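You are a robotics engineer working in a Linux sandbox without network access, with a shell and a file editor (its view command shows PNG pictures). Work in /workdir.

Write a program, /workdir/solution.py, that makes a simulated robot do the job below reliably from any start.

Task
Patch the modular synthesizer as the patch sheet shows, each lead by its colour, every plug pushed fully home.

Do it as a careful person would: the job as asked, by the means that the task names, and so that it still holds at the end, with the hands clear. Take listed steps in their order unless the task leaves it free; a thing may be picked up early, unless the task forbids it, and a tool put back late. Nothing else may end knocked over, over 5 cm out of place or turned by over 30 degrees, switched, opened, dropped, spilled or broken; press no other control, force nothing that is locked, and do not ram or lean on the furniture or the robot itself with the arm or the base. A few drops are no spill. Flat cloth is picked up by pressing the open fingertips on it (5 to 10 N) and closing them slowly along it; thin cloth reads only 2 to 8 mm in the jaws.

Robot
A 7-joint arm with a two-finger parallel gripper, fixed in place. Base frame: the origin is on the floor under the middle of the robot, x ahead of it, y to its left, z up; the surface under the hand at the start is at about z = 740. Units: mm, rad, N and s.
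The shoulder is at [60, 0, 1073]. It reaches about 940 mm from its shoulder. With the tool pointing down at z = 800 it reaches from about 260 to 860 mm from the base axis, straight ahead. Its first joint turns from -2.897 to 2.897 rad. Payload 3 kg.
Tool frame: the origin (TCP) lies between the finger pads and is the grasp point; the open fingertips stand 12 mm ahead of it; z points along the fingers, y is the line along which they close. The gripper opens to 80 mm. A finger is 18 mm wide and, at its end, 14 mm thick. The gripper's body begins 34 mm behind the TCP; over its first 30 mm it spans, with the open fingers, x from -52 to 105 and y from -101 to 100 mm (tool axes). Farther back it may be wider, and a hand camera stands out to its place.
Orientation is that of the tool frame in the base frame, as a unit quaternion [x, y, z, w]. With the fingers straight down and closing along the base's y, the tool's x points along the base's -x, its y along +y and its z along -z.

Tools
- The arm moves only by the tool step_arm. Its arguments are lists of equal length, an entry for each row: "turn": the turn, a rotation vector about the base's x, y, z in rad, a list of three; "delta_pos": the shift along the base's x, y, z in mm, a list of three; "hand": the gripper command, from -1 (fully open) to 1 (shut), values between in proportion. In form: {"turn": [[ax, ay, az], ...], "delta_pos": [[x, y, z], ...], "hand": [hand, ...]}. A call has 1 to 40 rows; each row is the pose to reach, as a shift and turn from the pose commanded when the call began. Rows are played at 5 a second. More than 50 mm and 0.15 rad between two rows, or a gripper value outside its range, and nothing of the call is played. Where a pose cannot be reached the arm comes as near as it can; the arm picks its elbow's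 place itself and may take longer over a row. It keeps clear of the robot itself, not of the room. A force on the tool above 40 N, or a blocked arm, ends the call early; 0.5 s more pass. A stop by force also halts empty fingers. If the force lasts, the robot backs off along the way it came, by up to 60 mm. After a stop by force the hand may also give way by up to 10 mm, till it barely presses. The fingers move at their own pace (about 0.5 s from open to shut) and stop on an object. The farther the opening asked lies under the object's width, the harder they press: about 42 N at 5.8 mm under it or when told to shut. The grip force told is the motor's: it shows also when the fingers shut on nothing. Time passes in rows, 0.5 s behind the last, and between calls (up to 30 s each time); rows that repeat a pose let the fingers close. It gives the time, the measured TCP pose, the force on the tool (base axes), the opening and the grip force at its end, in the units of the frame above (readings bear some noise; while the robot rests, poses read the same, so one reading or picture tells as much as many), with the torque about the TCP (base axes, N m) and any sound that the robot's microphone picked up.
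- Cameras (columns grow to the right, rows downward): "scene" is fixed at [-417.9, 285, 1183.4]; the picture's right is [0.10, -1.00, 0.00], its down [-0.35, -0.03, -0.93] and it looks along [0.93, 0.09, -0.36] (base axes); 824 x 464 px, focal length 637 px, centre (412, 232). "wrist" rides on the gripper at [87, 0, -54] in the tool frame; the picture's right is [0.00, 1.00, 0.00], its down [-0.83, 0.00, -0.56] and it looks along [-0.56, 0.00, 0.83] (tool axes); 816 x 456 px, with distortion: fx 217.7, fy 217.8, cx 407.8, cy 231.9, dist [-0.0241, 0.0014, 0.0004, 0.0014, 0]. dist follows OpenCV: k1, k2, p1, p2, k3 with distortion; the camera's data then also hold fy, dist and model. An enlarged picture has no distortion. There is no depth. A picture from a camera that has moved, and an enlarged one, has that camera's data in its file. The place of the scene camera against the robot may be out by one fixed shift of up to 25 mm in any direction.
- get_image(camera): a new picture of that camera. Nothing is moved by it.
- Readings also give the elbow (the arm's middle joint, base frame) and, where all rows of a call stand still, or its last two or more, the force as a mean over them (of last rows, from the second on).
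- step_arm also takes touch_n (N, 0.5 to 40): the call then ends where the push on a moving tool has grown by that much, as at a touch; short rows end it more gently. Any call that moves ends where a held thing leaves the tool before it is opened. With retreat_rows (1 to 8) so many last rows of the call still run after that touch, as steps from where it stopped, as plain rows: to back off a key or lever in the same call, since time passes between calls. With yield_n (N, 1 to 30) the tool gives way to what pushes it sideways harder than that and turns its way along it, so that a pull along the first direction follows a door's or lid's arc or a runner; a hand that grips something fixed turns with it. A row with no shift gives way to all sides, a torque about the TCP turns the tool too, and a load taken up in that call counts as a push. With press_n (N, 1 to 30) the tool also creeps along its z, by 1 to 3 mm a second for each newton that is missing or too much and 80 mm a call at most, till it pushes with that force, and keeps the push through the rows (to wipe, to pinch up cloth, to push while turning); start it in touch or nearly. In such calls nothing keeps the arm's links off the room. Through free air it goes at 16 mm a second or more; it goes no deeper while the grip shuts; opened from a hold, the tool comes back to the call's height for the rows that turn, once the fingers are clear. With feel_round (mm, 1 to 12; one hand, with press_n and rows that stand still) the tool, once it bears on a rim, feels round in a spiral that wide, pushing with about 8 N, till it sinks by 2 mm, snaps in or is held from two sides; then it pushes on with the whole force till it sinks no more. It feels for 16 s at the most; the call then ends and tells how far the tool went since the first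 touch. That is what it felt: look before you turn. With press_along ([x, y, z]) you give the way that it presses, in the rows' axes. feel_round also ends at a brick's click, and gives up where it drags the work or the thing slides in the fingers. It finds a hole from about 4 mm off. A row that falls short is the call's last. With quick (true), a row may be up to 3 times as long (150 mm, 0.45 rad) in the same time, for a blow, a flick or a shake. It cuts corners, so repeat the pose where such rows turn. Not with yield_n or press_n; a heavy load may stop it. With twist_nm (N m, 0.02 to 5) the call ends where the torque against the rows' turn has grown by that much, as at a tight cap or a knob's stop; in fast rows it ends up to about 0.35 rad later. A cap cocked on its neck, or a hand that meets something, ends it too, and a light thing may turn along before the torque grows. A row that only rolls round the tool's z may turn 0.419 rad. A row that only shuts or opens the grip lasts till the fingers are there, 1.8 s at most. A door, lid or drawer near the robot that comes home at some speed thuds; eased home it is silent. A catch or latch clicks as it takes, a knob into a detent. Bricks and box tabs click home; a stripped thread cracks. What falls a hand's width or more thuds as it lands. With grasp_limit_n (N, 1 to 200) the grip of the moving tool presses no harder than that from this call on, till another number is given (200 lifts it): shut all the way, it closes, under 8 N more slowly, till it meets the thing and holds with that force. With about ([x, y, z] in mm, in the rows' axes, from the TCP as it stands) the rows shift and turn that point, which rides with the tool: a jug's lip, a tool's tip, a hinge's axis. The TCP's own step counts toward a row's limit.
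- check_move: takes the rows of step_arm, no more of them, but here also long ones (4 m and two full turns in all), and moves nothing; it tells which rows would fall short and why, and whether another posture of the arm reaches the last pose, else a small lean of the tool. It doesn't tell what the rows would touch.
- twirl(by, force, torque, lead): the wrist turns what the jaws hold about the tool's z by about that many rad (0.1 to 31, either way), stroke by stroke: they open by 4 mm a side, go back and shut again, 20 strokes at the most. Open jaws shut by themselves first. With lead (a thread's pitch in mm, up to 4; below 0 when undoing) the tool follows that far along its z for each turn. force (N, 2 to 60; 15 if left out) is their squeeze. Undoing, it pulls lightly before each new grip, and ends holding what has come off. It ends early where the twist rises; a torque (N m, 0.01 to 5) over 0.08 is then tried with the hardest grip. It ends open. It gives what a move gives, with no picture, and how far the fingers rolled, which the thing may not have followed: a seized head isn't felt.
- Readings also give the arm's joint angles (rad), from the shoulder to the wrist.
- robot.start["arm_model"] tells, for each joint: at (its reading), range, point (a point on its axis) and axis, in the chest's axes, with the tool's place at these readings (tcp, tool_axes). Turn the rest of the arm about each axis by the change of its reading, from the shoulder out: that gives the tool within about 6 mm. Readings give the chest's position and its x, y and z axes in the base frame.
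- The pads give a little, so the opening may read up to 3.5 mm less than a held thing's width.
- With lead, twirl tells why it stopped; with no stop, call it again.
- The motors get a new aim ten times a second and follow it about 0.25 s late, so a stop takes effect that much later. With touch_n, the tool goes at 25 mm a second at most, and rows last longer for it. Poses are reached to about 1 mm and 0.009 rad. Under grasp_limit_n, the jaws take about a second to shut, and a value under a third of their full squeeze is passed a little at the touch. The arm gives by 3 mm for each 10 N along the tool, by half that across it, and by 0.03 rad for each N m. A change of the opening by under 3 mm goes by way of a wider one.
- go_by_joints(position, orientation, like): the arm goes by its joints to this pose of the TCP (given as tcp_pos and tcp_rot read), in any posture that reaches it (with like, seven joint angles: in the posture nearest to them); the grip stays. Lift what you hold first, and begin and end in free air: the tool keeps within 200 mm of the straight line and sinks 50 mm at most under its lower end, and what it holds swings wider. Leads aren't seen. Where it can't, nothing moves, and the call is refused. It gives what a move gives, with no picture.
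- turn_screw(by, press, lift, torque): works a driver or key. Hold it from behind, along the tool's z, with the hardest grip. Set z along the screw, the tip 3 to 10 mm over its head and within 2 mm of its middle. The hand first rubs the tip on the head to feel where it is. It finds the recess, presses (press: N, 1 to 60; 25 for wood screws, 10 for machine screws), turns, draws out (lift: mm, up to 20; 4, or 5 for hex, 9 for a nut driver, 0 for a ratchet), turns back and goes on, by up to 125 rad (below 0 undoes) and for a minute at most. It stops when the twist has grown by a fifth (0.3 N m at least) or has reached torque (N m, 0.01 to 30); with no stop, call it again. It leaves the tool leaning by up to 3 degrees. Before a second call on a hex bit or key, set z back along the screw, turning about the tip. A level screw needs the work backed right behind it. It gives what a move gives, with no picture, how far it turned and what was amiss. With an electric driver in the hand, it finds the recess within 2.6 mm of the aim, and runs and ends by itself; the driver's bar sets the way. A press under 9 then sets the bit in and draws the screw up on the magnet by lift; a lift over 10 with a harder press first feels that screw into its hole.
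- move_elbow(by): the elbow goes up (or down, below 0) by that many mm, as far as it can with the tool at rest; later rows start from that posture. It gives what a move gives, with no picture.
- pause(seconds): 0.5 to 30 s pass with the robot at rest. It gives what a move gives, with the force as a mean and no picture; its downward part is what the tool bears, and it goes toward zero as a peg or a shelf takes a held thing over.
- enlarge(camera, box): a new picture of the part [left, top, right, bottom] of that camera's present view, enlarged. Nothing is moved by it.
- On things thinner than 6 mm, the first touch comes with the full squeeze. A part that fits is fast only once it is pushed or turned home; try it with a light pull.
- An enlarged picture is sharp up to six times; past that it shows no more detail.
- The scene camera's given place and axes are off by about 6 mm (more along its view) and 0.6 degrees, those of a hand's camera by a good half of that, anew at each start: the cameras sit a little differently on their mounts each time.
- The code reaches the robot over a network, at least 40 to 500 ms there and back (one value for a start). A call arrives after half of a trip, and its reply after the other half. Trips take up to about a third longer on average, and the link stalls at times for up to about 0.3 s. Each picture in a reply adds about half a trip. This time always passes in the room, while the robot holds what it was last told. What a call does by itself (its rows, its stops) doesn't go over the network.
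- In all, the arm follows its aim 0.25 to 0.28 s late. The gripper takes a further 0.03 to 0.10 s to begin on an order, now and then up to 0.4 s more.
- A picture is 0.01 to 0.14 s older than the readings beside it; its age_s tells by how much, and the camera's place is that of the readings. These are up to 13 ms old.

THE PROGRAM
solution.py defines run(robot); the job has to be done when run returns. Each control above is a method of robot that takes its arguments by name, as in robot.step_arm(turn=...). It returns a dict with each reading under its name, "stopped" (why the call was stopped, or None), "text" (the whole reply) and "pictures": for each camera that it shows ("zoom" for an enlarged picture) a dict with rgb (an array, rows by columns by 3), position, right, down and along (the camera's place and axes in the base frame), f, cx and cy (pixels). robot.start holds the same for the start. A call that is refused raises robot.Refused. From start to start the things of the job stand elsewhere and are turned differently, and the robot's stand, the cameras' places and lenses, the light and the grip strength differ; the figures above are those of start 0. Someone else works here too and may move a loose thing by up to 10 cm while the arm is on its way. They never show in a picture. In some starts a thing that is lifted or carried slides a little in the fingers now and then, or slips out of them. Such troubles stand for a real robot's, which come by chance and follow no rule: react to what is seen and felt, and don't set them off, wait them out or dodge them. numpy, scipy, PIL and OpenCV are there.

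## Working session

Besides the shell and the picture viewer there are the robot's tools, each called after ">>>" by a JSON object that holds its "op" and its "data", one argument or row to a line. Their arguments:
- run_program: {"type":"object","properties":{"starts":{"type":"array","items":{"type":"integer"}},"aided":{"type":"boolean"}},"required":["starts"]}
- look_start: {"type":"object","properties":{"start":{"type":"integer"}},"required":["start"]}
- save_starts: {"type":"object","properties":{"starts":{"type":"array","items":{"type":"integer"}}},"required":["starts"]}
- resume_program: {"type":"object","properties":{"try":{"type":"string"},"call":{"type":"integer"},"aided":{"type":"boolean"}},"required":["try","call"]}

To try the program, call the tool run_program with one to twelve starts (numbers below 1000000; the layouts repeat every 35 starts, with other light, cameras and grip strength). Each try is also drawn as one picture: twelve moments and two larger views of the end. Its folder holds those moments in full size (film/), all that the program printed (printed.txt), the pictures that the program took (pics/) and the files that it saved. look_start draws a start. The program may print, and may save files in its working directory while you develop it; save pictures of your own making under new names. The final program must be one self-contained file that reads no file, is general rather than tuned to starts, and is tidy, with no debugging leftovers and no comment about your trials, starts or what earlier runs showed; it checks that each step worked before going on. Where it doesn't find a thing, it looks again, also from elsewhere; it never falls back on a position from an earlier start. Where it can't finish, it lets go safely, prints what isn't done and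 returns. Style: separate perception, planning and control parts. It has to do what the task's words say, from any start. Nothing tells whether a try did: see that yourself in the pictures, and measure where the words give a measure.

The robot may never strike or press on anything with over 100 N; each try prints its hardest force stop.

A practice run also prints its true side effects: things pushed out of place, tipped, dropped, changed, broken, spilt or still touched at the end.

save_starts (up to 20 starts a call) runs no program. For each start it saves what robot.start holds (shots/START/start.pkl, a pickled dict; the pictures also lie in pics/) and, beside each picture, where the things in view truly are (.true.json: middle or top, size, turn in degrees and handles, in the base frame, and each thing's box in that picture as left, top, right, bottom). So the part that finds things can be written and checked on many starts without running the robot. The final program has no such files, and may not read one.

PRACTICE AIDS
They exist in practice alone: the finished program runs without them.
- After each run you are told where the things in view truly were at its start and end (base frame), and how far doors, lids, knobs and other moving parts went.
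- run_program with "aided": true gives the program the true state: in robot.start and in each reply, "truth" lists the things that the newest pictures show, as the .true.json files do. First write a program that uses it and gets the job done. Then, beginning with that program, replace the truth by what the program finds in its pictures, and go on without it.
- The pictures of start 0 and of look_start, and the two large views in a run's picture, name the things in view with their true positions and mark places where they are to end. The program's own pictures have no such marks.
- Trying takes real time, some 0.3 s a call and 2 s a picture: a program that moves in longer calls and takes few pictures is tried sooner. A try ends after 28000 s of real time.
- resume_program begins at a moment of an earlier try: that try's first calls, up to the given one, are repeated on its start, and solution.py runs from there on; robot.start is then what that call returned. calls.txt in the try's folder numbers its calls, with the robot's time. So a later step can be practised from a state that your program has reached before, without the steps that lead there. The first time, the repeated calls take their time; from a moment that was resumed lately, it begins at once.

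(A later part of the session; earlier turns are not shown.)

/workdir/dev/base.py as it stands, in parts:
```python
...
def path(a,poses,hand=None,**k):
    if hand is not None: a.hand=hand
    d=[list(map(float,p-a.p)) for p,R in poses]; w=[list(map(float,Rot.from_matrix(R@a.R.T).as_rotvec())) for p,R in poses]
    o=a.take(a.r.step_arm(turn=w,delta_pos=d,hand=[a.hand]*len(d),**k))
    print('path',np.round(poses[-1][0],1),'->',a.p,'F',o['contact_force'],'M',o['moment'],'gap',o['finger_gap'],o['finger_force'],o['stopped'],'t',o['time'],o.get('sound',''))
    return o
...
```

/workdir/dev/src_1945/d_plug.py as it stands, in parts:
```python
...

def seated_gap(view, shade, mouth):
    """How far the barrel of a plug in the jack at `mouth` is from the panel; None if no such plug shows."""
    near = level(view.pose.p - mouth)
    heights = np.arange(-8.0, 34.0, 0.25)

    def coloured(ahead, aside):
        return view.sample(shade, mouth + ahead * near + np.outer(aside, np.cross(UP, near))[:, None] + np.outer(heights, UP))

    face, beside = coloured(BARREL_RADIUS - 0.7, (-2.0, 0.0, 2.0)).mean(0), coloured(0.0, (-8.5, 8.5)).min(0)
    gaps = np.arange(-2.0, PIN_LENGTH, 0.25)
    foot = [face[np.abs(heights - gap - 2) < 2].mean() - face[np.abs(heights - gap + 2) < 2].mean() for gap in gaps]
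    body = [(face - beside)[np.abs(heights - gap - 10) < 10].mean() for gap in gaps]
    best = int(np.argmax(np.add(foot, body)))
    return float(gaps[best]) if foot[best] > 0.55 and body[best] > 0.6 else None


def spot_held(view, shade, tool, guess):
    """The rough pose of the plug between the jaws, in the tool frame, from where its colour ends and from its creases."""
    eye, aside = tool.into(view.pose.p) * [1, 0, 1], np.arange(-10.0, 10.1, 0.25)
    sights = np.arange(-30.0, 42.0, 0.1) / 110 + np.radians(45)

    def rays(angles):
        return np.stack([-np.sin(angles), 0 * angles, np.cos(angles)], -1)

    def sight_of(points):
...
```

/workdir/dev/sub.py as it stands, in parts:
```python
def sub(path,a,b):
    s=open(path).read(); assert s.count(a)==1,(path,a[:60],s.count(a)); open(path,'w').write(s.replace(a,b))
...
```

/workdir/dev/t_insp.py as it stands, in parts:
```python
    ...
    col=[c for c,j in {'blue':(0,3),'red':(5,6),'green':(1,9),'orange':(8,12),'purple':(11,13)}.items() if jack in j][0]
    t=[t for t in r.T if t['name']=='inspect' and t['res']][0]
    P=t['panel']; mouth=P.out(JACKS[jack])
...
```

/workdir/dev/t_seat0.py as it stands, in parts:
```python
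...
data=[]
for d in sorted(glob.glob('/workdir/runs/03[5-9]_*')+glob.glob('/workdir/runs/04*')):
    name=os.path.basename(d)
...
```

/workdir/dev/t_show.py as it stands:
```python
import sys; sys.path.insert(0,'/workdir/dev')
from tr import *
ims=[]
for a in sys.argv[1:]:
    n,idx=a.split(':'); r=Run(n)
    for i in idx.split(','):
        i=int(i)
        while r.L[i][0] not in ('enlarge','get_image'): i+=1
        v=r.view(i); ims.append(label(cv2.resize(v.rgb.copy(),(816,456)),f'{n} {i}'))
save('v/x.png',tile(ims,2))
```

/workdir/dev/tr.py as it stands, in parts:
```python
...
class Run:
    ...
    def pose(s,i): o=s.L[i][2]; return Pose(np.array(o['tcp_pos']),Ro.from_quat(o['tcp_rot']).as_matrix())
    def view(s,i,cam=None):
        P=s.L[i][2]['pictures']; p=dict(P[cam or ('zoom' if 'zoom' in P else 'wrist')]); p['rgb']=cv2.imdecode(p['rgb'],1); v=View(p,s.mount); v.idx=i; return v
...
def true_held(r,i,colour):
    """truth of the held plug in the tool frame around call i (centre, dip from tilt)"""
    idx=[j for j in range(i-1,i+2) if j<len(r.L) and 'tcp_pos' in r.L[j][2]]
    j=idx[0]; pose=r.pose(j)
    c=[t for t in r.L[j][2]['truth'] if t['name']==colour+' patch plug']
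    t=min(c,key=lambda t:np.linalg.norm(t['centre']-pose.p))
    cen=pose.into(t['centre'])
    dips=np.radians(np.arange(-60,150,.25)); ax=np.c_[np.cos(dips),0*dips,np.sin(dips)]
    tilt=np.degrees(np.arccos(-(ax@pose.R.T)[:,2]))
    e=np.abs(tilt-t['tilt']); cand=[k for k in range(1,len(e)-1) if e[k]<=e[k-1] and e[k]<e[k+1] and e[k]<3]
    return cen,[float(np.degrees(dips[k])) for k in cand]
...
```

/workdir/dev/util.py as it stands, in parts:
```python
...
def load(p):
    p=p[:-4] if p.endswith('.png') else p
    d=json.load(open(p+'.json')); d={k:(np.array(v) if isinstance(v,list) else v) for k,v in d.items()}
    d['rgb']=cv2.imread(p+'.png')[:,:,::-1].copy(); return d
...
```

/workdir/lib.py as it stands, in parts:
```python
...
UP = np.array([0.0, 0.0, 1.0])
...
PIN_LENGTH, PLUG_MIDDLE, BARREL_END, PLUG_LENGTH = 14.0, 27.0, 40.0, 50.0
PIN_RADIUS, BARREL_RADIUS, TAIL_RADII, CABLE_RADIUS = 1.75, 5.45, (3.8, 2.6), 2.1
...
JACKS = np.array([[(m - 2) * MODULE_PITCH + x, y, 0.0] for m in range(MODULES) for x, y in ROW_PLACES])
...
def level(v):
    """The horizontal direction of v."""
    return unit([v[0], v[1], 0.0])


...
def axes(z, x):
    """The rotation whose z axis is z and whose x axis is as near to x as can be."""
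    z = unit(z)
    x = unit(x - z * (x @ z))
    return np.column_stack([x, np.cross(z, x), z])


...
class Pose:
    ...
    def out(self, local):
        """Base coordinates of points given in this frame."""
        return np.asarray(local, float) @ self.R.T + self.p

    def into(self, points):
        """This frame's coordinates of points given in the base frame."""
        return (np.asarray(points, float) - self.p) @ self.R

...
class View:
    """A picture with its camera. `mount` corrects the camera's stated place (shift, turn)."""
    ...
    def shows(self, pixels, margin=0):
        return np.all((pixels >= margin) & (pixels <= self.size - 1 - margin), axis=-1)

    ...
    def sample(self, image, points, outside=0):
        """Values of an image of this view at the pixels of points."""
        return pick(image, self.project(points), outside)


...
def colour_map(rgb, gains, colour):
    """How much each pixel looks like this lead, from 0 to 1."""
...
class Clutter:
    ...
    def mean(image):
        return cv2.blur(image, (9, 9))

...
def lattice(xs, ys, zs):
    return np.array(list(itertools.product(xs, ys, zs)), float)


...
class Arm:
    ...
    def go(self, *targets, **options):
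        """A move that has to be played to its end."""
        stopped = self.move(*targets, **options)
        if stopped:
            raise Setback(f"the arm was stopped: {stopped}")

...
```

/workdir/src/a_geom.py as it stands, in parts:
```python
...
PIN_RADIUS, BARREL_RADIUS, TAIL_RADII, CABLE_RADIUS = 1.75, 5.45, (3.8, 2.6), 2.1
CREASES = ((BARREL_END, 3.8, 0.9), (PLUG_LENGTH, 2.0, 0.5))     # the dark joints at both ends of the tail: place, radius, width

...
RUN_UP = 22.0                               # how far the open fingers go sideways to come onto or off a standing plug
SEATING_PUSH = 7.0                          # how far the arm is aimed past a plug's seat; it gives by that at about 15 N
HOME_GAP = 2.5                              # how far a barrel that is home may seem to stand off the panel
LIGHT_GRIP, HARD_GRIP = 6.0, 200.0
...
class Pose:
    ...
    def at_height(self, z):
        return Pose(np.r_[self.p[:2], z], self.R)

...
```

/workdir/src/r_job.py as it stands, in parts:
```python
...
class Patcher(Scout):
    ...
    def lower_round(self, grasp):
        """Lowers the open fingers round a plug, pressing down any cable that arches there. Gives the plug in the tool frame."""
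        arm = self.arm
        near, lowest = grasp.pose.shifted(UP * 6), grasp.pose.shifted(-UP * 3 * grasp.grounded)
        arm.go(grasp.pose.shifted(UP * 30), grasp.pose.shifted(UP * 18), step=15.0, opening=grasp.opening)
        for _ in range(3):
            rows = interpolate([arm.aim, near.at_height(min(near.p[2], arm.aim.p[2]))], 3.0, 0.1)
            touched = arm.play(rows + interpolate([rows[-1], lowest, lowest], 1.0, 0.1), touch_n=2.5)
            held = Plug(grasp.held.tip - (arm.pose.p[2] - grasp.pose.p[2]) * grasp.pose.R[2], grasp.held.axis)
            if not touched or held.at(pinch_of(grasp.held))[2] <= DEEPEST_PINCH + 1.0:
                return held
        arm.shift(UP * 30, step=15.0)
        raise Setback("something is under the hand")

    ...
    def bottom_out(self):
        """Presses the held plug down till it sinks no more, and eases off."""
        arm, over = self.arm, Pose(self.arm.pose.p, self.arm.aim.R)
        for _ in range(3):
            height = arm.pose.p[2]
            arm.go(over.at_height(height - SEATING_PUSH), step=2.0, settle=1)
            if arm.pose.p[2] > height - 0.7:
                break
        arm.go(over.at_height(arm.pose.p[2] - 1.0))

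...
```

```bash
cd /workdir; cat > dev/t_seat2.py <<'P'
import t_seat
from t_seat import *
t_seat.AH,t_seat.AS=-3.4,4.3
def seated_gap2(view, shade, mouth):
    near, steps = level(view.pose.p - mouth), np.arange(0.0, 4.0, 0.25)
    gaps = np.arange(-3.0, PIN_LENGTH, 0.25)
    def coloured(ahead, asides, heights):
        return view.sample(shade, mouth + lattice((ahead,), asides, heights) @ axes(UP, near).T + gaps[:, None, None] * UP).mean(1)
    face, flanks = (BARREL_RADIUS - 0.7, (-2.0, 0.0, 2.0)), (-3.4, (-4.3, 4.3))
    foot = coloured(*face, 1.0 + steps) - coloured(*face, 1.0 - steps)
    shoulder = coloured(*flanks, 24.5 - steps) - coloured(*flanks, 24.5 + steps)
    body = coloured(*face, 2 + 5 * steps) - np.minimum(*(coloured(0.0, (aside,), 2 + 5 * steps) for aside in (-8.5, 8.5)))
    best = int(np.argmax(foot + shoulder + body))
    return gaps[best],foot[best],shoulder[best],body[best]
R=[]
for name,n0,mount,gains,plugged,views in data:
    for vi,(i,p,pp,pR,z) in enumerate(views):
        p=dict(p); p['rgb']=cv2.imdecode(p['rgb'],1); v=View(p,mount); pan=Pose(pp,pR)
        sh={c:colour_map(v.rgb,gains,c) for c in set(plugged.values())}
        for j,c in plugged.items():
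            m=pan.out(JACKS[j])
            for off in (0,5):
                R.append((name,n0,vi,j,z[j],off,*seated_gap2(v,sh[c],m-UP*off)))
pickle.dump(R,open('/workdir/dev/seat2.pkl','wb'))
for th in ((0.3,0.4,0.5),(0.2,0.4,0.5),(0.4,0.5,0.6),(-1,0.5,0.6),(-1,0.6,0.6)):
    ok=lambda r:r[7]>th[0] and r[8]>th[1] and r[9]>th[2]
    for off in (0,5):
        X=np.array([r[6]-off for r in R if r[4]==803 and r[5]==off and ok(r)])
        print(th,off,len(X),np.percentile(X,[0,0.3,1,5,25,50,75,95,99,99.7,100]).round(1))
print(*[(r[0][-3:],r[2],r[3],r[4],*np.round(r[6:],2)) for r in R if r[4]!=803 and r[5]==0],sep='\n')
P
python3 dev/t_seat2.py | sed 's/np.float[0-9]*//g'
```

```text
(0.3, 0.4, 0.5) 0 758 [-1.5 -1.  -0.8 -0.5  0.   0.2  0.2  0.8  1.2  1.7  2.2]
(0.3, 0.4, 0.5) 5 759 [-1.5 -1.  -0.8 -0.5  0.   0.2  0.2  0.8  1.2  1.7  2.2]
(0.2, 0.4, 0.5) 0 791 [-1.5 -1.  -0.8 -0.5  0.   0.2  0.2  0.8  1.5  5.2 12.2]
(0.2, 0.4, 0.5) 5 792 [-1.5 -1.  -0.8 -0.5  0.   0.2  0.2  0.8  1.5  2.2  8.8]
(0.4, 0.5, 0.6) 0 634 [-1.5 -1.  -0.8 -0.2  0.   0.2  0.2  0.8  1.2  1.5  2.2]
(0.4, 0.5, 0.6) 5 634 [-1.5 -1.  -0.8 -0.2  0.   0.2  0.2  0.8  1.2  1.5  2.2]
(-1, 0.5, 0.6) 0 712 [-1.5 -1.  -0.8 -0.5  0.   0.2  0.2  0.8  1.2  1.8  2.2]
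(-1, 0.5, 0.6) 5 712 [-1.5 -1.  -0.8 -0.5  0.   0.2  0.2  0.8  1.2  1.8  2.2]
(-1, 0.6, 0.6) 0 679 [-1.5 -1.  -0.8 -0.3  0.   0.2  0.2  0.8  1.1  1.7  2. ]
(-1, 0.6, 0.6) 5 679 [-1.5 -1.  -0.8 -0.3  0.   0.2  0.2  0.8  1.1  1.7  2. ]
('131', 0, 0, 804.0, (1.0), (0.64), (0.87), (0.87))
('131', 0, 3, 813.0, (8.5), (0.85), (0.0), (1.0))
('131', 1, 0, 804.0, (0.75), (0.84), (0.9), (0.99))
('131', 1, 3, 813.0, (9.5), (0.81), (0.0), (0.94))
('131', 2, 0, 804.0, (0.75), (0.83), (0.6), (0.99))
('131', 2, 3, 813.0, (9.0), (0.79), (0.0), (0.98))
('131', 3, 0, 804.0, (1.0), (0.55), (0.42), (0.9))
('131', 3, 3, 813.0, (8.0), (0.42), (0.47), (1.0))
('131', 4, 0, 804.0, (0.0), (0.8), (0.45), (0.99))
('131', 4, 3, 813.0, (10.0), (0.82), (0.0), (0.91))
('131', 5, 0, 804.0, (11.75), (0.22), (-0.04), (0.95))
('131', 5, 3, 813.0, (9.0), (0.58), (0.59), (0.96))
('131', 6, 0, 804.0, (1.25), (0.76), (0.67), (0.98))
('131', 6, 3, 813.0, (10.75), (0.78), (0.0), (0.89))
('131', 0, 0, 804.0, (1.5), (-0.09), (0.88), (0.96))
('131', 1, 0, 804.0, (8.5), (0.28), (0.0), (0.26))
('131', 2, 0, 804.0, (1.75), (0.84), (0.84), (0.9))
('131', 0, 0, 804.0, (1.25), (-0.01), (0.88), (0.98))
('131', 1, 0, 804.0, (7.5), (0.28), (0.0), (0.26))
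('169', 0, 9, 805.0, (1.5), (0.0), (0.45), (0.07))
('169', 1, 9, 805.0, (1.75), (0.86), (0.63), (0.52))
('169', 2, 9, 805.0, (1.5), (0.85), (0.86), (1.0))
('169', 3, 9, 805.0, (0.5), (0.86), (0.0), (0.69))
('105', 0, 1, 804.0, (1.0), (0.57), (0.83), (0.92))
('105', 1, 1, 804.0, (13.0), (0.3), (-0.05), (0.89))
('105', 2, 1, 804.0, (0.75), (0.24), (0.84), (0.96))
('105', 3, 1, 804.0, (3.25), (0.8), (0.48), (0.99))
('109', 0, 6, None, (-3.0), (0.0), (0.0), (0.0))
('109', 1, 6, None, (-3.0), (0.0), (0.0), (0.0))
('109', 2, 6, None, (-3.0), (0.0), (0.0), (0.0))
('109', 3, 6, None, (-3.0), (0.0), (0.0), (0.0))
('109', 4, 6, None, (-3.0), (0.0), (0.0), (0.0))
('109', 5, 6, None, (-3.0), (0.0), (0.0), (0.0))
('109', 6, 6, None, (-3.0), (0.0), (0.0), (0.0))
```

```bash
cd /workdir; cat > dev/t_proud.py <<'P'
from tr import *
import glob,os
for d in sorted(glob.glob('/workdir/runs/03[89]_*')+glob.glob('/workdir/runs/04*')):
    name=os.path.basename(d)
    try: r=Run(name)
    except Exception as e: continue
    hist={}
    for i,(n,k,o,dt) in enumerate(r.L):
        tr_=o.get('truth') or []
        for x in tr_:
            if 'patch plug' in x['name']:
                loc=r.T[-1]['panel'].into(x['centre']); d_=np.linalg.norm(JACKS[:,:2]-loc[:2],axis=1); j=int(np.argmin(d_))
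                if d_[j]<5 and 800<x['centre'][2]<807:
                    h=hist.setdefault(j,[]); key=(x['centre'][2],)
                    if not h or h[-1][1]!=key: h.append((i,key,x['tilt']))
    for j,h in hist.items():
        zs=[k[1][0] for k in h]
        if 803 in zs and any(z>803 for z in zs[zs.index(803):]) or zs[-1]>803: print(name,j,[(i,int(k[0]),t) for i,k,t in h][:14])
P
python3 dev/t_proud.py
```

```text
038_start131 0 [(348, 804, 0)]
038_start169 9 [(286, 805, 0)]
039_start105 1 [(219, 803, 0), (266, 806, 4), (293, 804, 1)]
039_start109 6 [(258, 803, 1), (325, 804, 1), (335, 805, 5), (717, 803, 1)]
039_start113 1 [(208, 803, 2), (243, 806, 2), (244, 803, 0)]
039_start115 3 [(112, 803, 67), (118, 805, 78), (155, 801, 95), (210, 803, 0)]
```

```bash
cd /workdir; python3 dev/s.py 039_start105 039_start113 | cut -c1-900 | sed -E 's/ roll up\([^)]*\) IN#[0-9]+t/ →t/'; python3 dev/calls.py 039_start105 260-296 | grep -v -E "enlarge|get_image" | cut -c1-170
```

```text
== 039_start105
L0.88,0.87 c0.0 grip#31 →t104
L0.85 c1.9 grip#66 →t196
L0.88,0.85 c1.4 c0.8 c1.4 <<The red lead: the arm was stopped: stopped in row 2: the force on the tool passed its limit at 40 N (the readi>> overlook#95 L0.88,0.86 c2.8 c0.8 grip#105 →t296
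L0.93 None place[-296.1,-106.9] unplug#145 lay_out#148 up(5,0.1,0.99) IN#155t399
L0.88 c0.2 grip#170 →t486
L0.90 c0.4 grip#201 →t567
L0.89 None place[-296.1,-106.9] unplug#244 lay_out#247 overlook#253 up(1,0.0,0.86) IN#262t700
overlook#270 up(1,0.0,0.89) sweep_round#276 IN#278t743
up(1,-0.0,0.91) sweep_round#288 IN#292t772
L0.91 c0.2 grip#307 →t867
L0.84,0.77 c3.3 c1.2 grip#340 →t946
L- L- place[327.,-30.] unplug#385 lay_out#388 up(12,-0.0,0.81) IN#397t1059
L0.88 c0.0 grip#412 →t1144
L0.80,0.66 c0.0 grip#441 →t1224
L0.88 c0.2 grip#476 →t1320
inspect{} <<The patch is done.>> <<real time 2021 s, calls 506>> <<RESULT 10 t 1349.5>>
odd: 29:40N 92:40N 348:move_e
== 039_start113
L0.85,0.85 c3.6 c0.4 grip#31 →t84
L0.85 c3.0 place[-296.1,-106.9] unplug#71 lay_out#74 up(0,-0.0,0.89) IN#81t169
L0.87 c0.3 grip#96 →t239
L0.88,0.86 c0.0 grip#125 →t306
L0.88 c0.3 grip#160 →t385
L0.84 c3.7 L0.88 c0.0 grip#193 →t478
L0.83 c4.5 place[-296.1,-106.9] unplug#233 lay_out#236 up(1,-0.1,0.44) IN#243t567
L- L0.89 c0.0 grip#268 →t657
up(9,-0.2,0.49) sweep_round#292 IN#294t676
up(9,-0.2,0.52) sweep_round#304 IN#306t697
up(9,-0.2,0.60) IN#319t719
up(9,-0.2,0.53) sweep_round#329 IN#331t738
up(9,-0.2,0.49) IN#343t760
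up(9,1.0,0.78)! →t817
L0.85,0.81 c1.2 c3.0 c1.2 grip#380 →t884
L- place[296.1,-106.9] unplug#421 lay_out#424 up(12,-0.0,0.81) IN#431t969
L0.91 c0.0 grip#446 →t1042
L0.85,0.81 c0.0 c1.0 c0.0 grip#475 →t1108
L0.80 c0.8 grip#510 →t1186
inspect{} <<The patch is done.>> <<real time 1962 s, calls 541>> <<RESULT 10 t 1219.3>>
odd: 286:40N 312:move_e 319:40N 336:40N 372:move_e 381:move_e
260 t696 r6 d(-1,-1,-17) h1.00 touch=12.0 -> (-116.0,-16.4,40.1) y45 z(-1,-1) F(1,0,0) g9.7/43 stopped in row 5:  |g(0.6,0.4,14.4)t1 z818
261 t698 r4 d(2,2,4) h1.00  -> (-113.5,-15.1,44.9) y45 z(-1,-1) F(1,-1,-0) g9.7/43  |g(1.0,0.3,15.2)t1 z822
262 t700 r6 d(-0,-1,-17) h1.00 touch=12.0 -> (-114.0,-16.4,30.6) y45 z(-1,-1) F(-2,-1,7) g9.7/43  |g(0.3,-0.1,14.9)t1 z808
263 t702 r9 d(0,0,-17) h1.00 touch=12.7 -> (-113.1,-15.6,29.3) y45 z(-1,-1) F(-1,1,0) g9.7/43 stopped in row 5:  |g(0.0,-0.3,14.6)t3 z807
264 t704 r1 d(0,0,0) h1.00 lim=6.0 -> (-113.4,-16.8,29.1) y45 z(-1,-1) F(-1,2,-0) g10.5/8  |g(0.1,-0.8,14.4)t2 z807
265 t705 r1 d(0,0,0) h1.00 lim=200.0 -> (-113.6,-16.5,29.1) y45 z(-1,-1) F(-2,1,4) g10.1/43  |g(0.0,-0.6,14.4)t1 z807
266 t708 r8 d(0,0,-15) h1.00 touch=24.5 -> (-113.0,-15.1,28.7) y45 z(-1,-1) F(-0,-2,3) g10.1/43 stopped in row 8:  |g(-0.4,-0.0,15.0)t4 z806
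267 t710 r7 d(0,0,26) h1.00  -> (-114.4,-16.3,53.8) y45 z(-1,-1) F(0,0,0) g10.1/43  |g(0.5,0.2,15.1)t2 z831
269 t720 r22 d(24,-53,146) h1.00 touch=3.5 -> (-90.6,-68.8,200.4) y-90 z(0,0) F(-1,-0,0) g10.1/42  |g(-0.3,-0.2,14.7)t1 z978
271 t729 r22 d(-24,53,-146) h1.00 touch=3.5 -> (-113.2,-16.2,52.7) y45 z(-1,-1) F(0,0,-1) g10.1/43  |g(-0.4,0.4,15.0)t2 z830
274 t732 r2 d(9,10,-7) h1.00  -> (-104.7,-6.2,46.4) y45 z(0,-0) F(-0,-0,-1) g10.1/43  |g(0.2,0.4,14.7)t1 z824
275 t734 r6 d(0,0,-9) h1.00 touch=2.5 -> (-104.5,-6.9,39.4) y45 z(0,-0) F(-0,-0,1) g10.1/43 stopped in row 6:  |g(0.5,-0.2,14.7)t1 z817
276 t739 r17 d(-16,-0,1) h1.00 touch=6.0 -> (-120.8,-6.1,40.1) y45 z(0,-0) F(-0,0,0) g10.1/42  |g(-0.5,-0.3,14.4)t1 z818
277 t741 r5 d(8,-8,4) h1.00  -> (-114.1,-13.2,43.7) y45 z(0,-0) F(0,0,0) g10.1/43  |g(0.5,-0.0,15.0)t1 z821
278 t743 r6 d(0,-2,-17) h1.00 touch=12.0 -> (-113.7,-16.0,30.7) y45 z(0,-0) F(-0,-3,6) g10.1/43  |g(-0.5,-0.2,15.0)t2 z808
279 t745 r9 d(0,0,-17) h1.00 touch=14.4 -> (-113.0,-14.9,28.9) y45 z(0,-0) F(-2,-2,3) g10.1/43 stopped in row 6:  |g(-0.9,0.0,15.2)t4 z806
280 t747 r1 d(0,0,0) h1.00 lim=6.0 -> (-112.9,-15.5,29.0) y45 z(0,0) F(-2,-0,1) g10.5/7  |g(-0.5,-0.4,15.3)t3 z806
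281 t748 r1 d(0,0,0) h1.00 lim=200.0 -> (-112.9,-15.5,29.0) y45 z(0,0) F(-1,-1,2) g9.8/43  |g(-0.5,-0.4,15.3)t3 z806
282 t751 r8 d(0,0,-15) h1.00 touch=25.7 -> (-112.9,-15.1,28.6) y45 z(0,0) F(1,-1,4) g9.9/43 stopped in row 8:  |g(-0.8,-0.1,14.9)t4 z806
283 t753 r7 d(0,0,26) h1.00  -> (-111.5,-16.0,54.4) y45 z(0,0) F(1,-0,0) g9.9/43  |g(0.1,0.2,14.7)t2 z832
286 t756 r2 d(10,12,-8) h1.00  -> (-101.7,-3.9,44.9) y45 z(2,2) F(-0,-1,0) g9.8/43  |g(-0.2,-0.4,14.2)t0 z823
287 t758 r6 d(0,0,-9) h1.00 touch=2.5 -> (-103.0,-3.7,39.5) y45 z(2,2) F(1,0,-0) g9.8/43 stopped in row 6:  |g(-0.5,-0.3,14.8)t0 z817
288 t764 r17 d(-21,-0,1) h1.00 touch=6.0 -> (-124.9,-4.9,40.3) y45 z(2,2) F(-1,-0,-1) g9.8/43  |g(-0.3,-0.4,14.6)t0 z818
289 t766 r5 d(11,-11,3) h1.00  -> (-113.4,-14.4,44.6) y45 z(2,2) F(-1,0,1) g9.8/43  |g(-0.6,-0.4,14.9)t0 z822
290 t768 r6 d(-0,-1,-17) h1.00 touch=12.0 -> (-114.3,-15.2,38.5) y45 z(2,2) F(0,-1,2) g9.8/43 stopped in row 6:  |g(-0.4,-0.2,14.8)t0 z816
291 t770 r4 d(-1,0,6) h1.00  -> (-114.2,-15.9,43.6) y45 z(2,2) F(1,-0,-1) g9.8/43  |g(-0.9,0.3,14.9)t0 z821
292 t772 r6 d(-0,-1,-17) h1.00 touch=12.0 -> (-114.3,-16.6,29.9) y45 z(2,2) F(0,-2,7) g9.8/43  |g(-0.2,-0.1,14.2)t1 z808
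293 t774 r9 d(0,0,-17) h1.00 touch=12.7 -> (-114.2,-16.4,26.2) y45 z(2,2) F(0,-1,-4) g9.8/43 heard: snap stopped in row 6:  |g(-0.6,0.0,14.5)t1 z804
294 t776 r5 d(1,2,-6) h1.00  -> (-114.2,-16.1,25.7) y45 z(2,1) F(-1,-5,7) g9.8/43  |g(-0.6,0.1,14.0)t1 z804
295 t778 r1 d(0,0,4) h1.00  -> (-114.1,-16.2,25.7) y45 z(2,1) F(-2,-2,-0) g9.8/43  |g(-0.7,0.0,14.0)t1 z804
296 t779 r1 d(0,0,0) h0.50  -> (-113.3,-15.6,26.0) y45 z(2,1) F(1,-1,1) g19.8/0  |g(-1.7,-0.1,14.2)t1 z804
```

```bash
cd /workdir; sed -i "s/t=\[t for t in r.T if t\['name'\]=='inspect' and t\['res'\]\]\[0\]/t=sorted([t for t in r.T if t['name']=='inspect'],key=lambda t:t['n0']-t['n1'])[0]/" dev/t_insp.py; python3 dev/t_insp.py 039_start105:1 038_start131:0 038_start169:9 038_start131:3
```

```text
(no output)
```

View /workdir/v/x.png

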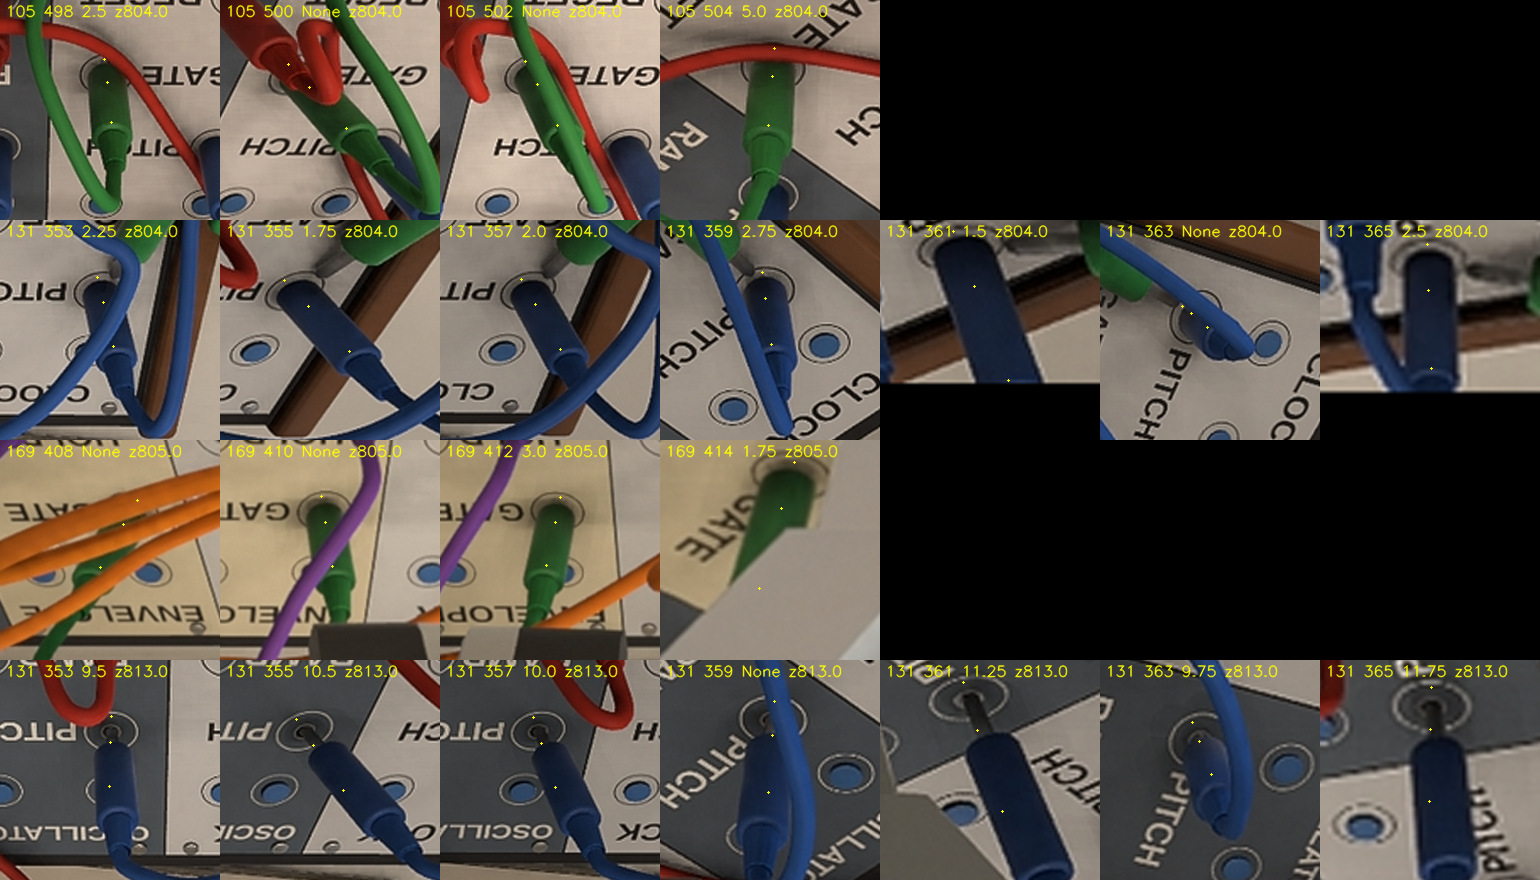

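```bash
cd /workdir; python3 - <<'P'
import sys,re; sys.path.insert(0,'dev')
from sub import sub
s=open('src/d_plug.py').read()
a=s.index('def seated_gap'); b=s.index('def spot_held')
s=s[:a]+'''def seated_gap(view, shade, mouth):
    """How far the barrel of a plug in the jack at `mouth` is from the panel, by its foot and shoulder; None if no such plug shows."""
    facing, gaps, steps = axes(UP, level(view.pose.p - mouth)), np.arange(-3.0, PIN_LENGTH, 0.25), np.arange(0.0, 4.0, 0.25)

    def coloured(ahead, asides, heights):
        return view.sample(shade, mouth + lattice((ahead,), asides, heights) @ facing.T + gaps[:, None, None] * UP).mean(1)

    face, flanks = (BARREL_RADIUS - 0.7, (-2.0, 0.0, 2.0)), (-3.4, (-4.3, 4.3))
    foot = coloured(*face, SEEN_FOOT + steps) - coloured(*face, SEEN_FOOT - steps)
    shoulder = coloured(*flanks, SEEN_SHOULDER - steps) - coloured(*flanks, SEEN_SHOULDER + steps)
    body = coloured(*face, 2 + 5 * steps) - np.minimum(*(coloured(0.0, (aside,), 2 + 5 * steps) for aside in (-8.5, 8.5)))
    best = int(np.argmax(foot + 1.5 * shoulder + body))
    return float(gaps[best]) if max(foot[best], shoulder[best]) > 0.55 and body[best] > 0.6 else None


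'''+s[b:]
open('src/d_plug.py','w').write(s)
sub('src/a_geom.py',"""CREASES = (""","""SEEN_FOOT, SEEN_SHOULDER = 1.0, 24.5        # where a standing barrel's colour begins and ends, from its lower face
CREASES = (""")
sub('src/a_geom.py',"HOME_GAP = 2.5 ","HOME_GAP = 1.3 ")
P
dev/build.sh; cat > dev/t_seat3.py <<'P'
from tr import *
data=pickle.load(open('/workdir/dev/seat.pkl','rb'))
n=0;need=[];allg=[]
for name,n0,mount,gains,plugged,views in data:
    G={j:[] for j in plugged}
    for vi,(i,p,pp,pR,z) in enumerate(views):
        p=dict(p); p['rgb']=cv2.imdecode(p['rgb'],1); v=View(p,mount); pan=Pose(pp,pR)
        sh={c:colour_map(v.rgb,gains,c) for c in set(plugged.values())}
        for j,c in plugged.items(): G[j].append(seated_gap(v,sh[c],pan.out(JACKS[j])))
    for j,g in G.items():
        ok=[k for k,x in enumerate(g) if x is not None and x<=HOME_GAP]; n+=1
        if z[j]==803: allg+=[x for x in g if x is not None]
        if not ok or z[j]!=803: print(name,n0,j,z[j],g)
        else: need.append(ok[0])
print(n,np.bincount(need),np.percentile(allg,[0,1,5,50,95,98,99,100]))
P
python3 dev/t_seat3.py; python3 dev/t_snap.py 040_start117 040_start125 | cut -c1-110
```

```text
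038_start120 432 11 803.0 [None, None, None]
038_start131 352 0 804.0 [0.75, 0.75, 0.75, 1.0, -1.0, None, 1.0]
038_start131 352 3 813.0 [8.5, 9.5, 9.0, None, 10.0, 9.0, 10.75]
038_start131 652 0 804.0 [1.5, None, 1.75]
038_start131 693 0 804.0 [1.25, None]
038_start169 407 9 805.0 [None, None, 1.5, 0.5]
039_start105 497 1 804.0 [1.0, None, 0.75, 2.0]
039_start109 356 6 None [None, None, None, None, None, None, None]
256 [216  15   7  10] [-3.   -1.55 -0.5   0.25  1.    1.75  3.1  13.75]
== 040_start117
52 stop z809/+5.7/F6 z803/+0.0/F-1 z803/+0.0/F16 z803/+0.0/F2 z803/+0.1/F-0 z803/+98.5/F0
97 stop z808/+5.3/F7 z803/+0.0/F2 z803/-0.1/F13 z803/+0.2/F1 z803/+0.1/F0 z803/+100.2/F-0
126 stop z808/+4.6/F8 z803/+0.0/F1 z803/+0.0/F14 z803/+0.0/F2 z803/+0.1/F1 z803/+98.2/F0
155 stop z808/+5.3/F7 z803/+0.0/F1 z803/-0.3/F17 z803/-0.3/F5 z803/-0.1/F-0 z803/+97.3/F1
191 stop z808/+4.8/F9 z803/+0.0/F1 z803/-0.1/F17 z803/-0.1/F3 z803/-1.2/F0 z803/+98.9/F0
220 stop z809/+6.3/F5 z803/+0.0/F0 z803/+0.0/F16 z803/+0.0/F0 z803/+0.1/F0 z803/+98.9/F-1
253 stop z809/+5.7/F7 z803/+0.0/F3 z803/-0.2/F14 z803/-0.2/F2 z803/+0.3/F2 z803/+99.0/F0
349 stop z808/+5.4/F9 z803/+0.0/F2 z803/-0.2/F19 z803/-0.2/F5 z803/+0.4/F1 z803/+98.2/F1
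380 stop z808/+5.4/F9 z803/+0.0/F0 z803/-0.1/F15 z803/+0.0/F1 z803/-0.5/F-1 z803/+100.0/F-0
409 stop z808/+4.7/F9 z803/+0.0/F1 z803/-0.1/F16 z803/-0.1/F2 z803/-1.4/F1 z803/+98.3/F0
444 stop z808/+5.7/F7 z803/+0.0/F1 z803/-0.2/F17 z803/-0.1/F3 z803/+0.0/F2 z803/+98.7/F0
473 stop z808/+4.9/F8 z803/+0.0/F1 z803/+0.0/F19 z803/+0.0/F4 z803/+0.2/F1 z803/+98.1/F-1
511 stop z808/+4.7/F6 z803/+0.0/F1 z803/-0.1/F18 z803/-0.1/F0 z803/-0.8/F2 z803/+99.9/F-0
== 040_start125
47 stop z808/+4.8/F10 z803/+0.0/F3 z803/-0.1/F16 z803/-0.1/F3 z803/-1.0/F0 z803/+99.2/F0
91 stop z807/+4.3/F9 z803/+0.0/F2 z803/+0.0/F15 z803/+0.0/F3 z803/-0.7/F1 z803/+98.7/F0
120 stop z808/+4.8/F7 z803/+0.0/F2 z803/-0.1/F18 z803/-0.1/F5 z803/+0.2/F1 z803/+98.0/F-0
156 stop z807/+4.5/F9 z803/+0.0/F2 z803/+0.0/F16 z803/+0.0/F5 z803/+0.0/F1 z803/+98.4/F0
187 stop z808/+5.2/F8 z803/+0.0/F2 z803/-0.1/F18 z803/-0.1/F3 z803/-0.1/F-1 z803/+98.3/F0
218 stop z808/+4.9/F9 z803/+0.0/F1 z803/-0.1/F14 z803/-0.1/F3 z803/-0.3/F2 z803/+98.2/F0
262 stop z808/+4.7/F9 z803/+0.0/F3 z803/-0.1/F16 z803/-0.1/F3 z803/-1.5/F1 z803/+98.4/F-0
294 stop z808/+4.8/F8 z803/+0.0/F0 z803/+0.0/F17 z803/+0.0/F3 z803/+0.1/F1 z803/+99.3/F-1
325 stop z808/+5.0/F8 z803/+0.0/F2 z803/-0.2/F15 z803/-0.2/F3 z803/-0.2/F3 z803/+98.9/F1
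365 stop z808/+4.6/F9 z803/+0.0/F2 z803/+0.0/F15 z803/+0.0/F5 z803/-0.1/F-0 z803/+98.9/F-0
422 stop z808/+5.4/F8 z803/+0.0/F1 z803/-0.1/F17 z803/-0.1/F2 z803/+0.1/F0 z803/+98.1/F1
451 stop z808/+5.1/F6 z803/+0.0/F-0 z803/-0.2/F14 z803/-0.2/F2 z803/-1.5/F-1 z803/+98.5/F1
486 stop z808/+4.8/F8 z803/+0.0/F2 z803/-0.1/F15 z803/-0.1/F3 z803/-0.9/F0 z803/+98.9/F-0
517 stop z808/+4.6/F9 z803/+0.0/F1 z803/-0.1/F14 z803/-0.1/F3 z803/-1.1/F0 z803/+98.3/F-0
548 stop z807/+4.2/F10 z803/+0.0/F2 z803/+0.0/F15 z803/+0.0/F1 z803/-1.2/F-0 z803/+98.2/F-0
595 stop z808/+5.3/F1 z803/+0.0/F-2 z803/+0.0/F15 z803/+0.0/F2 z803/-0.2/F0 z803/+99.4/F-1
```

```bash
cd /workdir; python3 - <<'P'
import sys; sys.path.insert(0,'dev')
from sub import sub
sub('src/r_job.py','''        for _ in range(3):
            height = arm.pose.p[2]
            arm.go(over.at_height(height - SEATING_PUSH), step=2.0, settle=1)
            if arm.pose.p[2] > height - 0.7:''','''        for push in SEATING_PUSHES:
            height = arm.pose.p[2]
            arm.go(over.at_height(height - push), step=2.0, settle=1)
            if arm.pose.p[2] > height - 0.35:''')
sub('src/r_job.py','"""Presses the held plug down till it sinks no more, and eases off."""','"""Presses the held plug down, harder each time, till it sinks no more, and eases off."""')
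sub('src/a_geom.py',"SEATING_PUSH = 7.0                          # how far the arm is aimed past a plug's seat; it gives by that at about 15 N",
"SEATING_PUSHES = (7.0, 9.0, 11.0)           # how far the arm is aimed past a plug's seat; it gives by that at about 15 to 25 N")
P
python3 dev/calls.py 040_start117 268-342 | grep -v -E "enlarge|get_image" | cut -c1-170; python3 dev/t_show.py 040_start117:258,270,276,282,325,333
```

```text
268 t620 r11 d(-93,-25,50) h0.45  -> (-149.4,-71.8,200.6) y-90 z(-1,-1) F(-0,0,-0) g22.2/0  
270 t622 r8 d(150,-0,0) h0.45  -> (1.5,-69.6,199.6) y-90 z(-1,-1) F(-0,-1,-0) g22.2/0  
272 t625 r8 d(150,-0,0) h0.45  -> (152.6,-70.2,198.7) y-90 z(-1,-1) F(1,-0,0) g22.2/0  
274 t629 r13 d(-281,38,-118) h0.50  -> (-127.0,-33.8,82.9) y-135 z(-1,0) F(0,-1,-0) g19.6/0  
276 t633 r17 d(15,16,-55) h0.50 touch=6.0 -> (-122.2,-23.6,29.7) y-135 z(-1,0) F(-2,-1,3) g19.5/0 stopped in row 16: the force on th |g(-11.4,0.6,18.8)t2 z803
277 t636 r14 d(-8,-8,53) h0.50  -> (-129.2,-32.4,82.3) y-135 z(-1,0) F(-1,0,0) g19.6/0  
278 t640 r17 d(31,-0,0) h0.50  -> (-99.2,-32.7,81.9) y-45 z(-0,-1) F(1,0,2) g19.6/0  
280 t644 r17 d(-16,16,-55) h0.50 touch=6.0 -> (-104.5,-24.4,29.4) y-45 z(-0,-1) F(2,-2,1) g19.6/0 stopped in row 15: the force on th |g(-15.3,0.6,18.4)t2 z803
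281 t647 r13 d(6,-6,52) h0.50  -> (-99.0,-31.1,80.6) y-45 z(-0,-1) F(-0,0,0) g19.6/0  
282 t652 r17 d(-0,31,0) h0.50  -> (-98.0,-0.6,83.2) y45 z(1,-0) F(-0,-0,0) g19.6/0  
284 t656 r17 d(-16,-14,-55) h0.50 touch=6.0 -> (-115.3,-13.5,26.8) y45 z(1,-0) F(1,2,1) g19.6/0  |g(-2.1,0.3,16.0)t1 z803
285 t661 r1 d(0,0,0) h1.00 lim=200.0 -> (-115.3,-14.1,26.9) y45 z(1,-0) F(3,2,2) g11.6/31  |g(-1.6,0.8,16.1)t2 z803
286 t663 r1 d(0,0,0) h0.50  -> (-115.8,-13.3,27.0) y45 z(1,-0) F(1,2,1) g19.8/0  |g(-1.7,1.7,16.2)t1 z803
287 t668 r9 d(25,25,100) h0.50 touch=5.0 -> (-91.9,10.7,126.0) y45 z(1,-0) F(-0,0,0) g20.0/0  
288 t669 r1 d(0,0,0) h0.50  -> (-91.8,10.6,126.2) y45 z(1,-0) F(-0,-1,0) g20.0/0  
289 t674 r20 d(1,-80,73) h0.50  -> (-89.8,-69.4,199.2) y-90 z(-1,-0) F(-0,-0,-0) g20.0/0  
291 t678 r16 d(-0,14,-50) h0.45  -> (-90.0,-55.9,149.0) y9 z(1,-1) F(-0,0,-1) g21.8/0  
293 t680 r6 d(16,-99,0) h0.45  -> (-75.0,-153.4,148.9) y9 z(1,-1) F(-1,0,0) g21.8/0  
295 t686 r16 d(-76,85,50) h0.45  -> (-149.4,-68.7,199.8) y-90 z(-1,-1) F(0,0,1) g21.8/0  
297 t688 r8 d(150,-0,0) h0.45  -> (-0.2,-68.7,201.4) y-90 z(-1,-1) F(-0,0,0) g21.8/0  
299 t690 r8 d(150,-0,0) h0.45  -> (151.2,-69.5,201.3) y-90 z(-1,-1) F(0,-0,-0) g21.8/0  
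301 t694 r13 d(-281,38,-118) h0.50  -> (-129.6,-31.6,82.6) y-135 z(-1,0) F(-0,0,0) g20.3/0  
303 t698 r17 d(15,15,-55) h0.50 touch=6.0 -> (-120.6,-19.8,29.0) y-135 z(-1,0) F(-1,-0,2) g20.2/1 stopped in row 17: the force on th |g(-7.5,-0.9,18.1)t3 z803
304 t702 r15 d(-10,-11,54) h0.50  -> (-130.4,-31.5,81.7) y-135 z(-1,0) F(0,0,0) g20.1/0  
305 t706 r17 d(30,-1,0) h0.50  -> (-100.7,-30.7,80.9) y-45 z(-0,-1) F(0,-0,-1) g20.1/0  
307 t710 r17 d(-15,17,-55) h0.50 touch=6.0 -> (-106.4,-22.3,29.6) y-45 z(-0,-1) F(1,-3,1) g20.1/0 stopped in row 15: the force on th |g(-12.4,0.8,18.7)t2 z803
308 t714 r14 d(7,-9,53) h0.50  -> (-99.7,-32.2,81.7) y-45 z(-0,-1) F(0,-0,0) g20.1/0  
309 t718 r17 d(0,32,0) h0.50  -> (-98.3,0.5,83.0) y45 z(1,-0) F(0,1,0) g20.1/0  
311 t722 r17 d(-16,-14,-55) h0.50 touch=6.0 -> (-114.8,-14.8,27.7) y45 z(1,-0) F(2,1,1) g20.1/0  |g(-1.4,0.0,16.9)t1 z803
312 t728 r1 d(0,0,0) h1.00 lim=200.0 -> (-114.9,-14.4,28.0) y45 z(1,-0) F(-0,2,1) g11.5/31  |g(-1.7,0.4,17.2)t1 z803
313 t729 r1 d(0,0,0) h0.50  -> (-115.0,-14.7,28.1) y45 z(1,-0) F(1,2,0) g20.6/0  |g(-1.2,0.2,17.3)t1 z803
314 t734 r9 d(25,25,100) h0.50 touch=5.0 -> (-90.0,8.6,128.1) y45 z(1,-0) F(0,0,1) g20.6/0  
315 t735 r1 d(0,0,0) h0.50  -> (-90.1,8.7,128.0) y45 z(1,-0) F(0,0,-0) g20.6/0  
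316 t740 r20 d(1,-80,73) h0.50  -> (-89.1,-70.2,200.8) y-90 z(-1,-0) F(-0,1,-0) g20.6/0  
318 t744 r16 d(-1,14,-50) h0.45  -> (-90.1,-56.2,150.2) y11 z(1,-1) F(0,0,1) g22.4/0  
320 t746 r6 d(18,-98,0) h0.45  -> (-72.6,-154.2,149.2) y10 z(1,-1) F(0,-1,1) g22.4/0  
322 t752 r16 d(-77,84,50) h0.45  -> (-148.4,-69.6,200.0) y-90 z(-1,-1) F(-0,1,-0) g22.4/0  
324 t754 r8 d(150,-0,0) h0.45  -> (1.3,-70.8,199.7) y-90 z(-1,-1) F(0,1,-0) g22.4/0  
326 t756 r8 d(150,-0,0) h0.45  -> (149.5,-71.3,201.9) y-90 z(-1,-1) F(0,1,0) g22.4/0  
328 t760 r13 d(-281,38,-118) h0.50  -> (-129.2,-32.4,82.1) y-135 z(-1,0) F(0,-0,-0) g20.1/0  
330 t764 r17 d(16,16,-55) h0.50 touch=6.0 -> (-115.8,-16.5,28.5) y-134 z(-1,0) F(-3,-2,2) g19.7/0  |g(-1.8,0.2,17.7)t3 z803
331 t766 r1 d(0,0,0) h1.00 lim=200.0 -> (-116.9,-14.9,32.3) y-134 z(-1,1) F(-1,-1,4) g11.9/31 stopped in row 1:  |g(-1.2,-0.9,21.5)t1 z803
332 t767 r1 d(0,0,0) h0.50  -> (-116.2,-16.2,31.8) y-134 z(-1,1) F(-0,-0,2) g19.7/0  |g(-1.8,-0.6,21.0)t2 z803
333 t772 r9 d(-25,-25,100) h0.50 touch=5.0 -> (-139.5,-42.9,132.0) y-134 z(-1,1) F(-1,0,-1) g19.7/0  
334 t776 r16 d(42,8,-50) h0.50  -> (-97.9,-33.5,81.0) y-45 z(0,-0) F(-0,0,0) g19.7/0  
336 t780 r17 d(-15,17,-55) h0.50 touch=6.0 -> (-114.7,-16.3,26.1) y-45 z(0,-0) F(0,-2,-0) g19.6/0  |g(-1.0,0.4,15.3)t1 z803
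337 t781 r1 d(0,0,0) h1.00 lim=200.0 -> (-114.8,-16.3,26.2) y-45 z(0,0) F(-1,-1,-0) g10.2/30  |g(-0.9,0.3,15.4)t1 z803
338 t783 r7 d(0,0,25) h1.00 touch=25.0 -> (-114.2,-16.5,51.1) y-45 z(0,-0) F(1,-0,-1) g10.1/31 heard: pop |g(-0.7,-0.6,15.3)t1 z828
339 t807 r28 d(-156,-92,311) h1.00 touch=7.0 -> (-269.0,-107.2,362.6) y38 z(0,0) F(0,-1,-1) g10.1/31  |g(-1.1,-0.5,15.8)t1 z1139
340 t809 r5 d(0,0,0) h1.00  -> (-269.0,-107.2,362.6) y38 z(0,0) F(-0,-1,0) g10.1/31  |g(-1.2,-0.5,15.8)t1 z1139
341 t815 r25 d(156,91,-213) h1.00  -> (-114.4,-18.4,149.6) y38 z(0,0) F(-0,0,-1) g10.1/31  |g(-0.8,-0.3,15.8)t1 z926
342 t816 r4 d(0,0,0) h1.00 touch=3.5 -> (-114.0,-17.9,149.4) y45 z(0,0) F(-1,0,0) g10.1/31  |g(-1.4,-0.3,15.6)t1 z926
```

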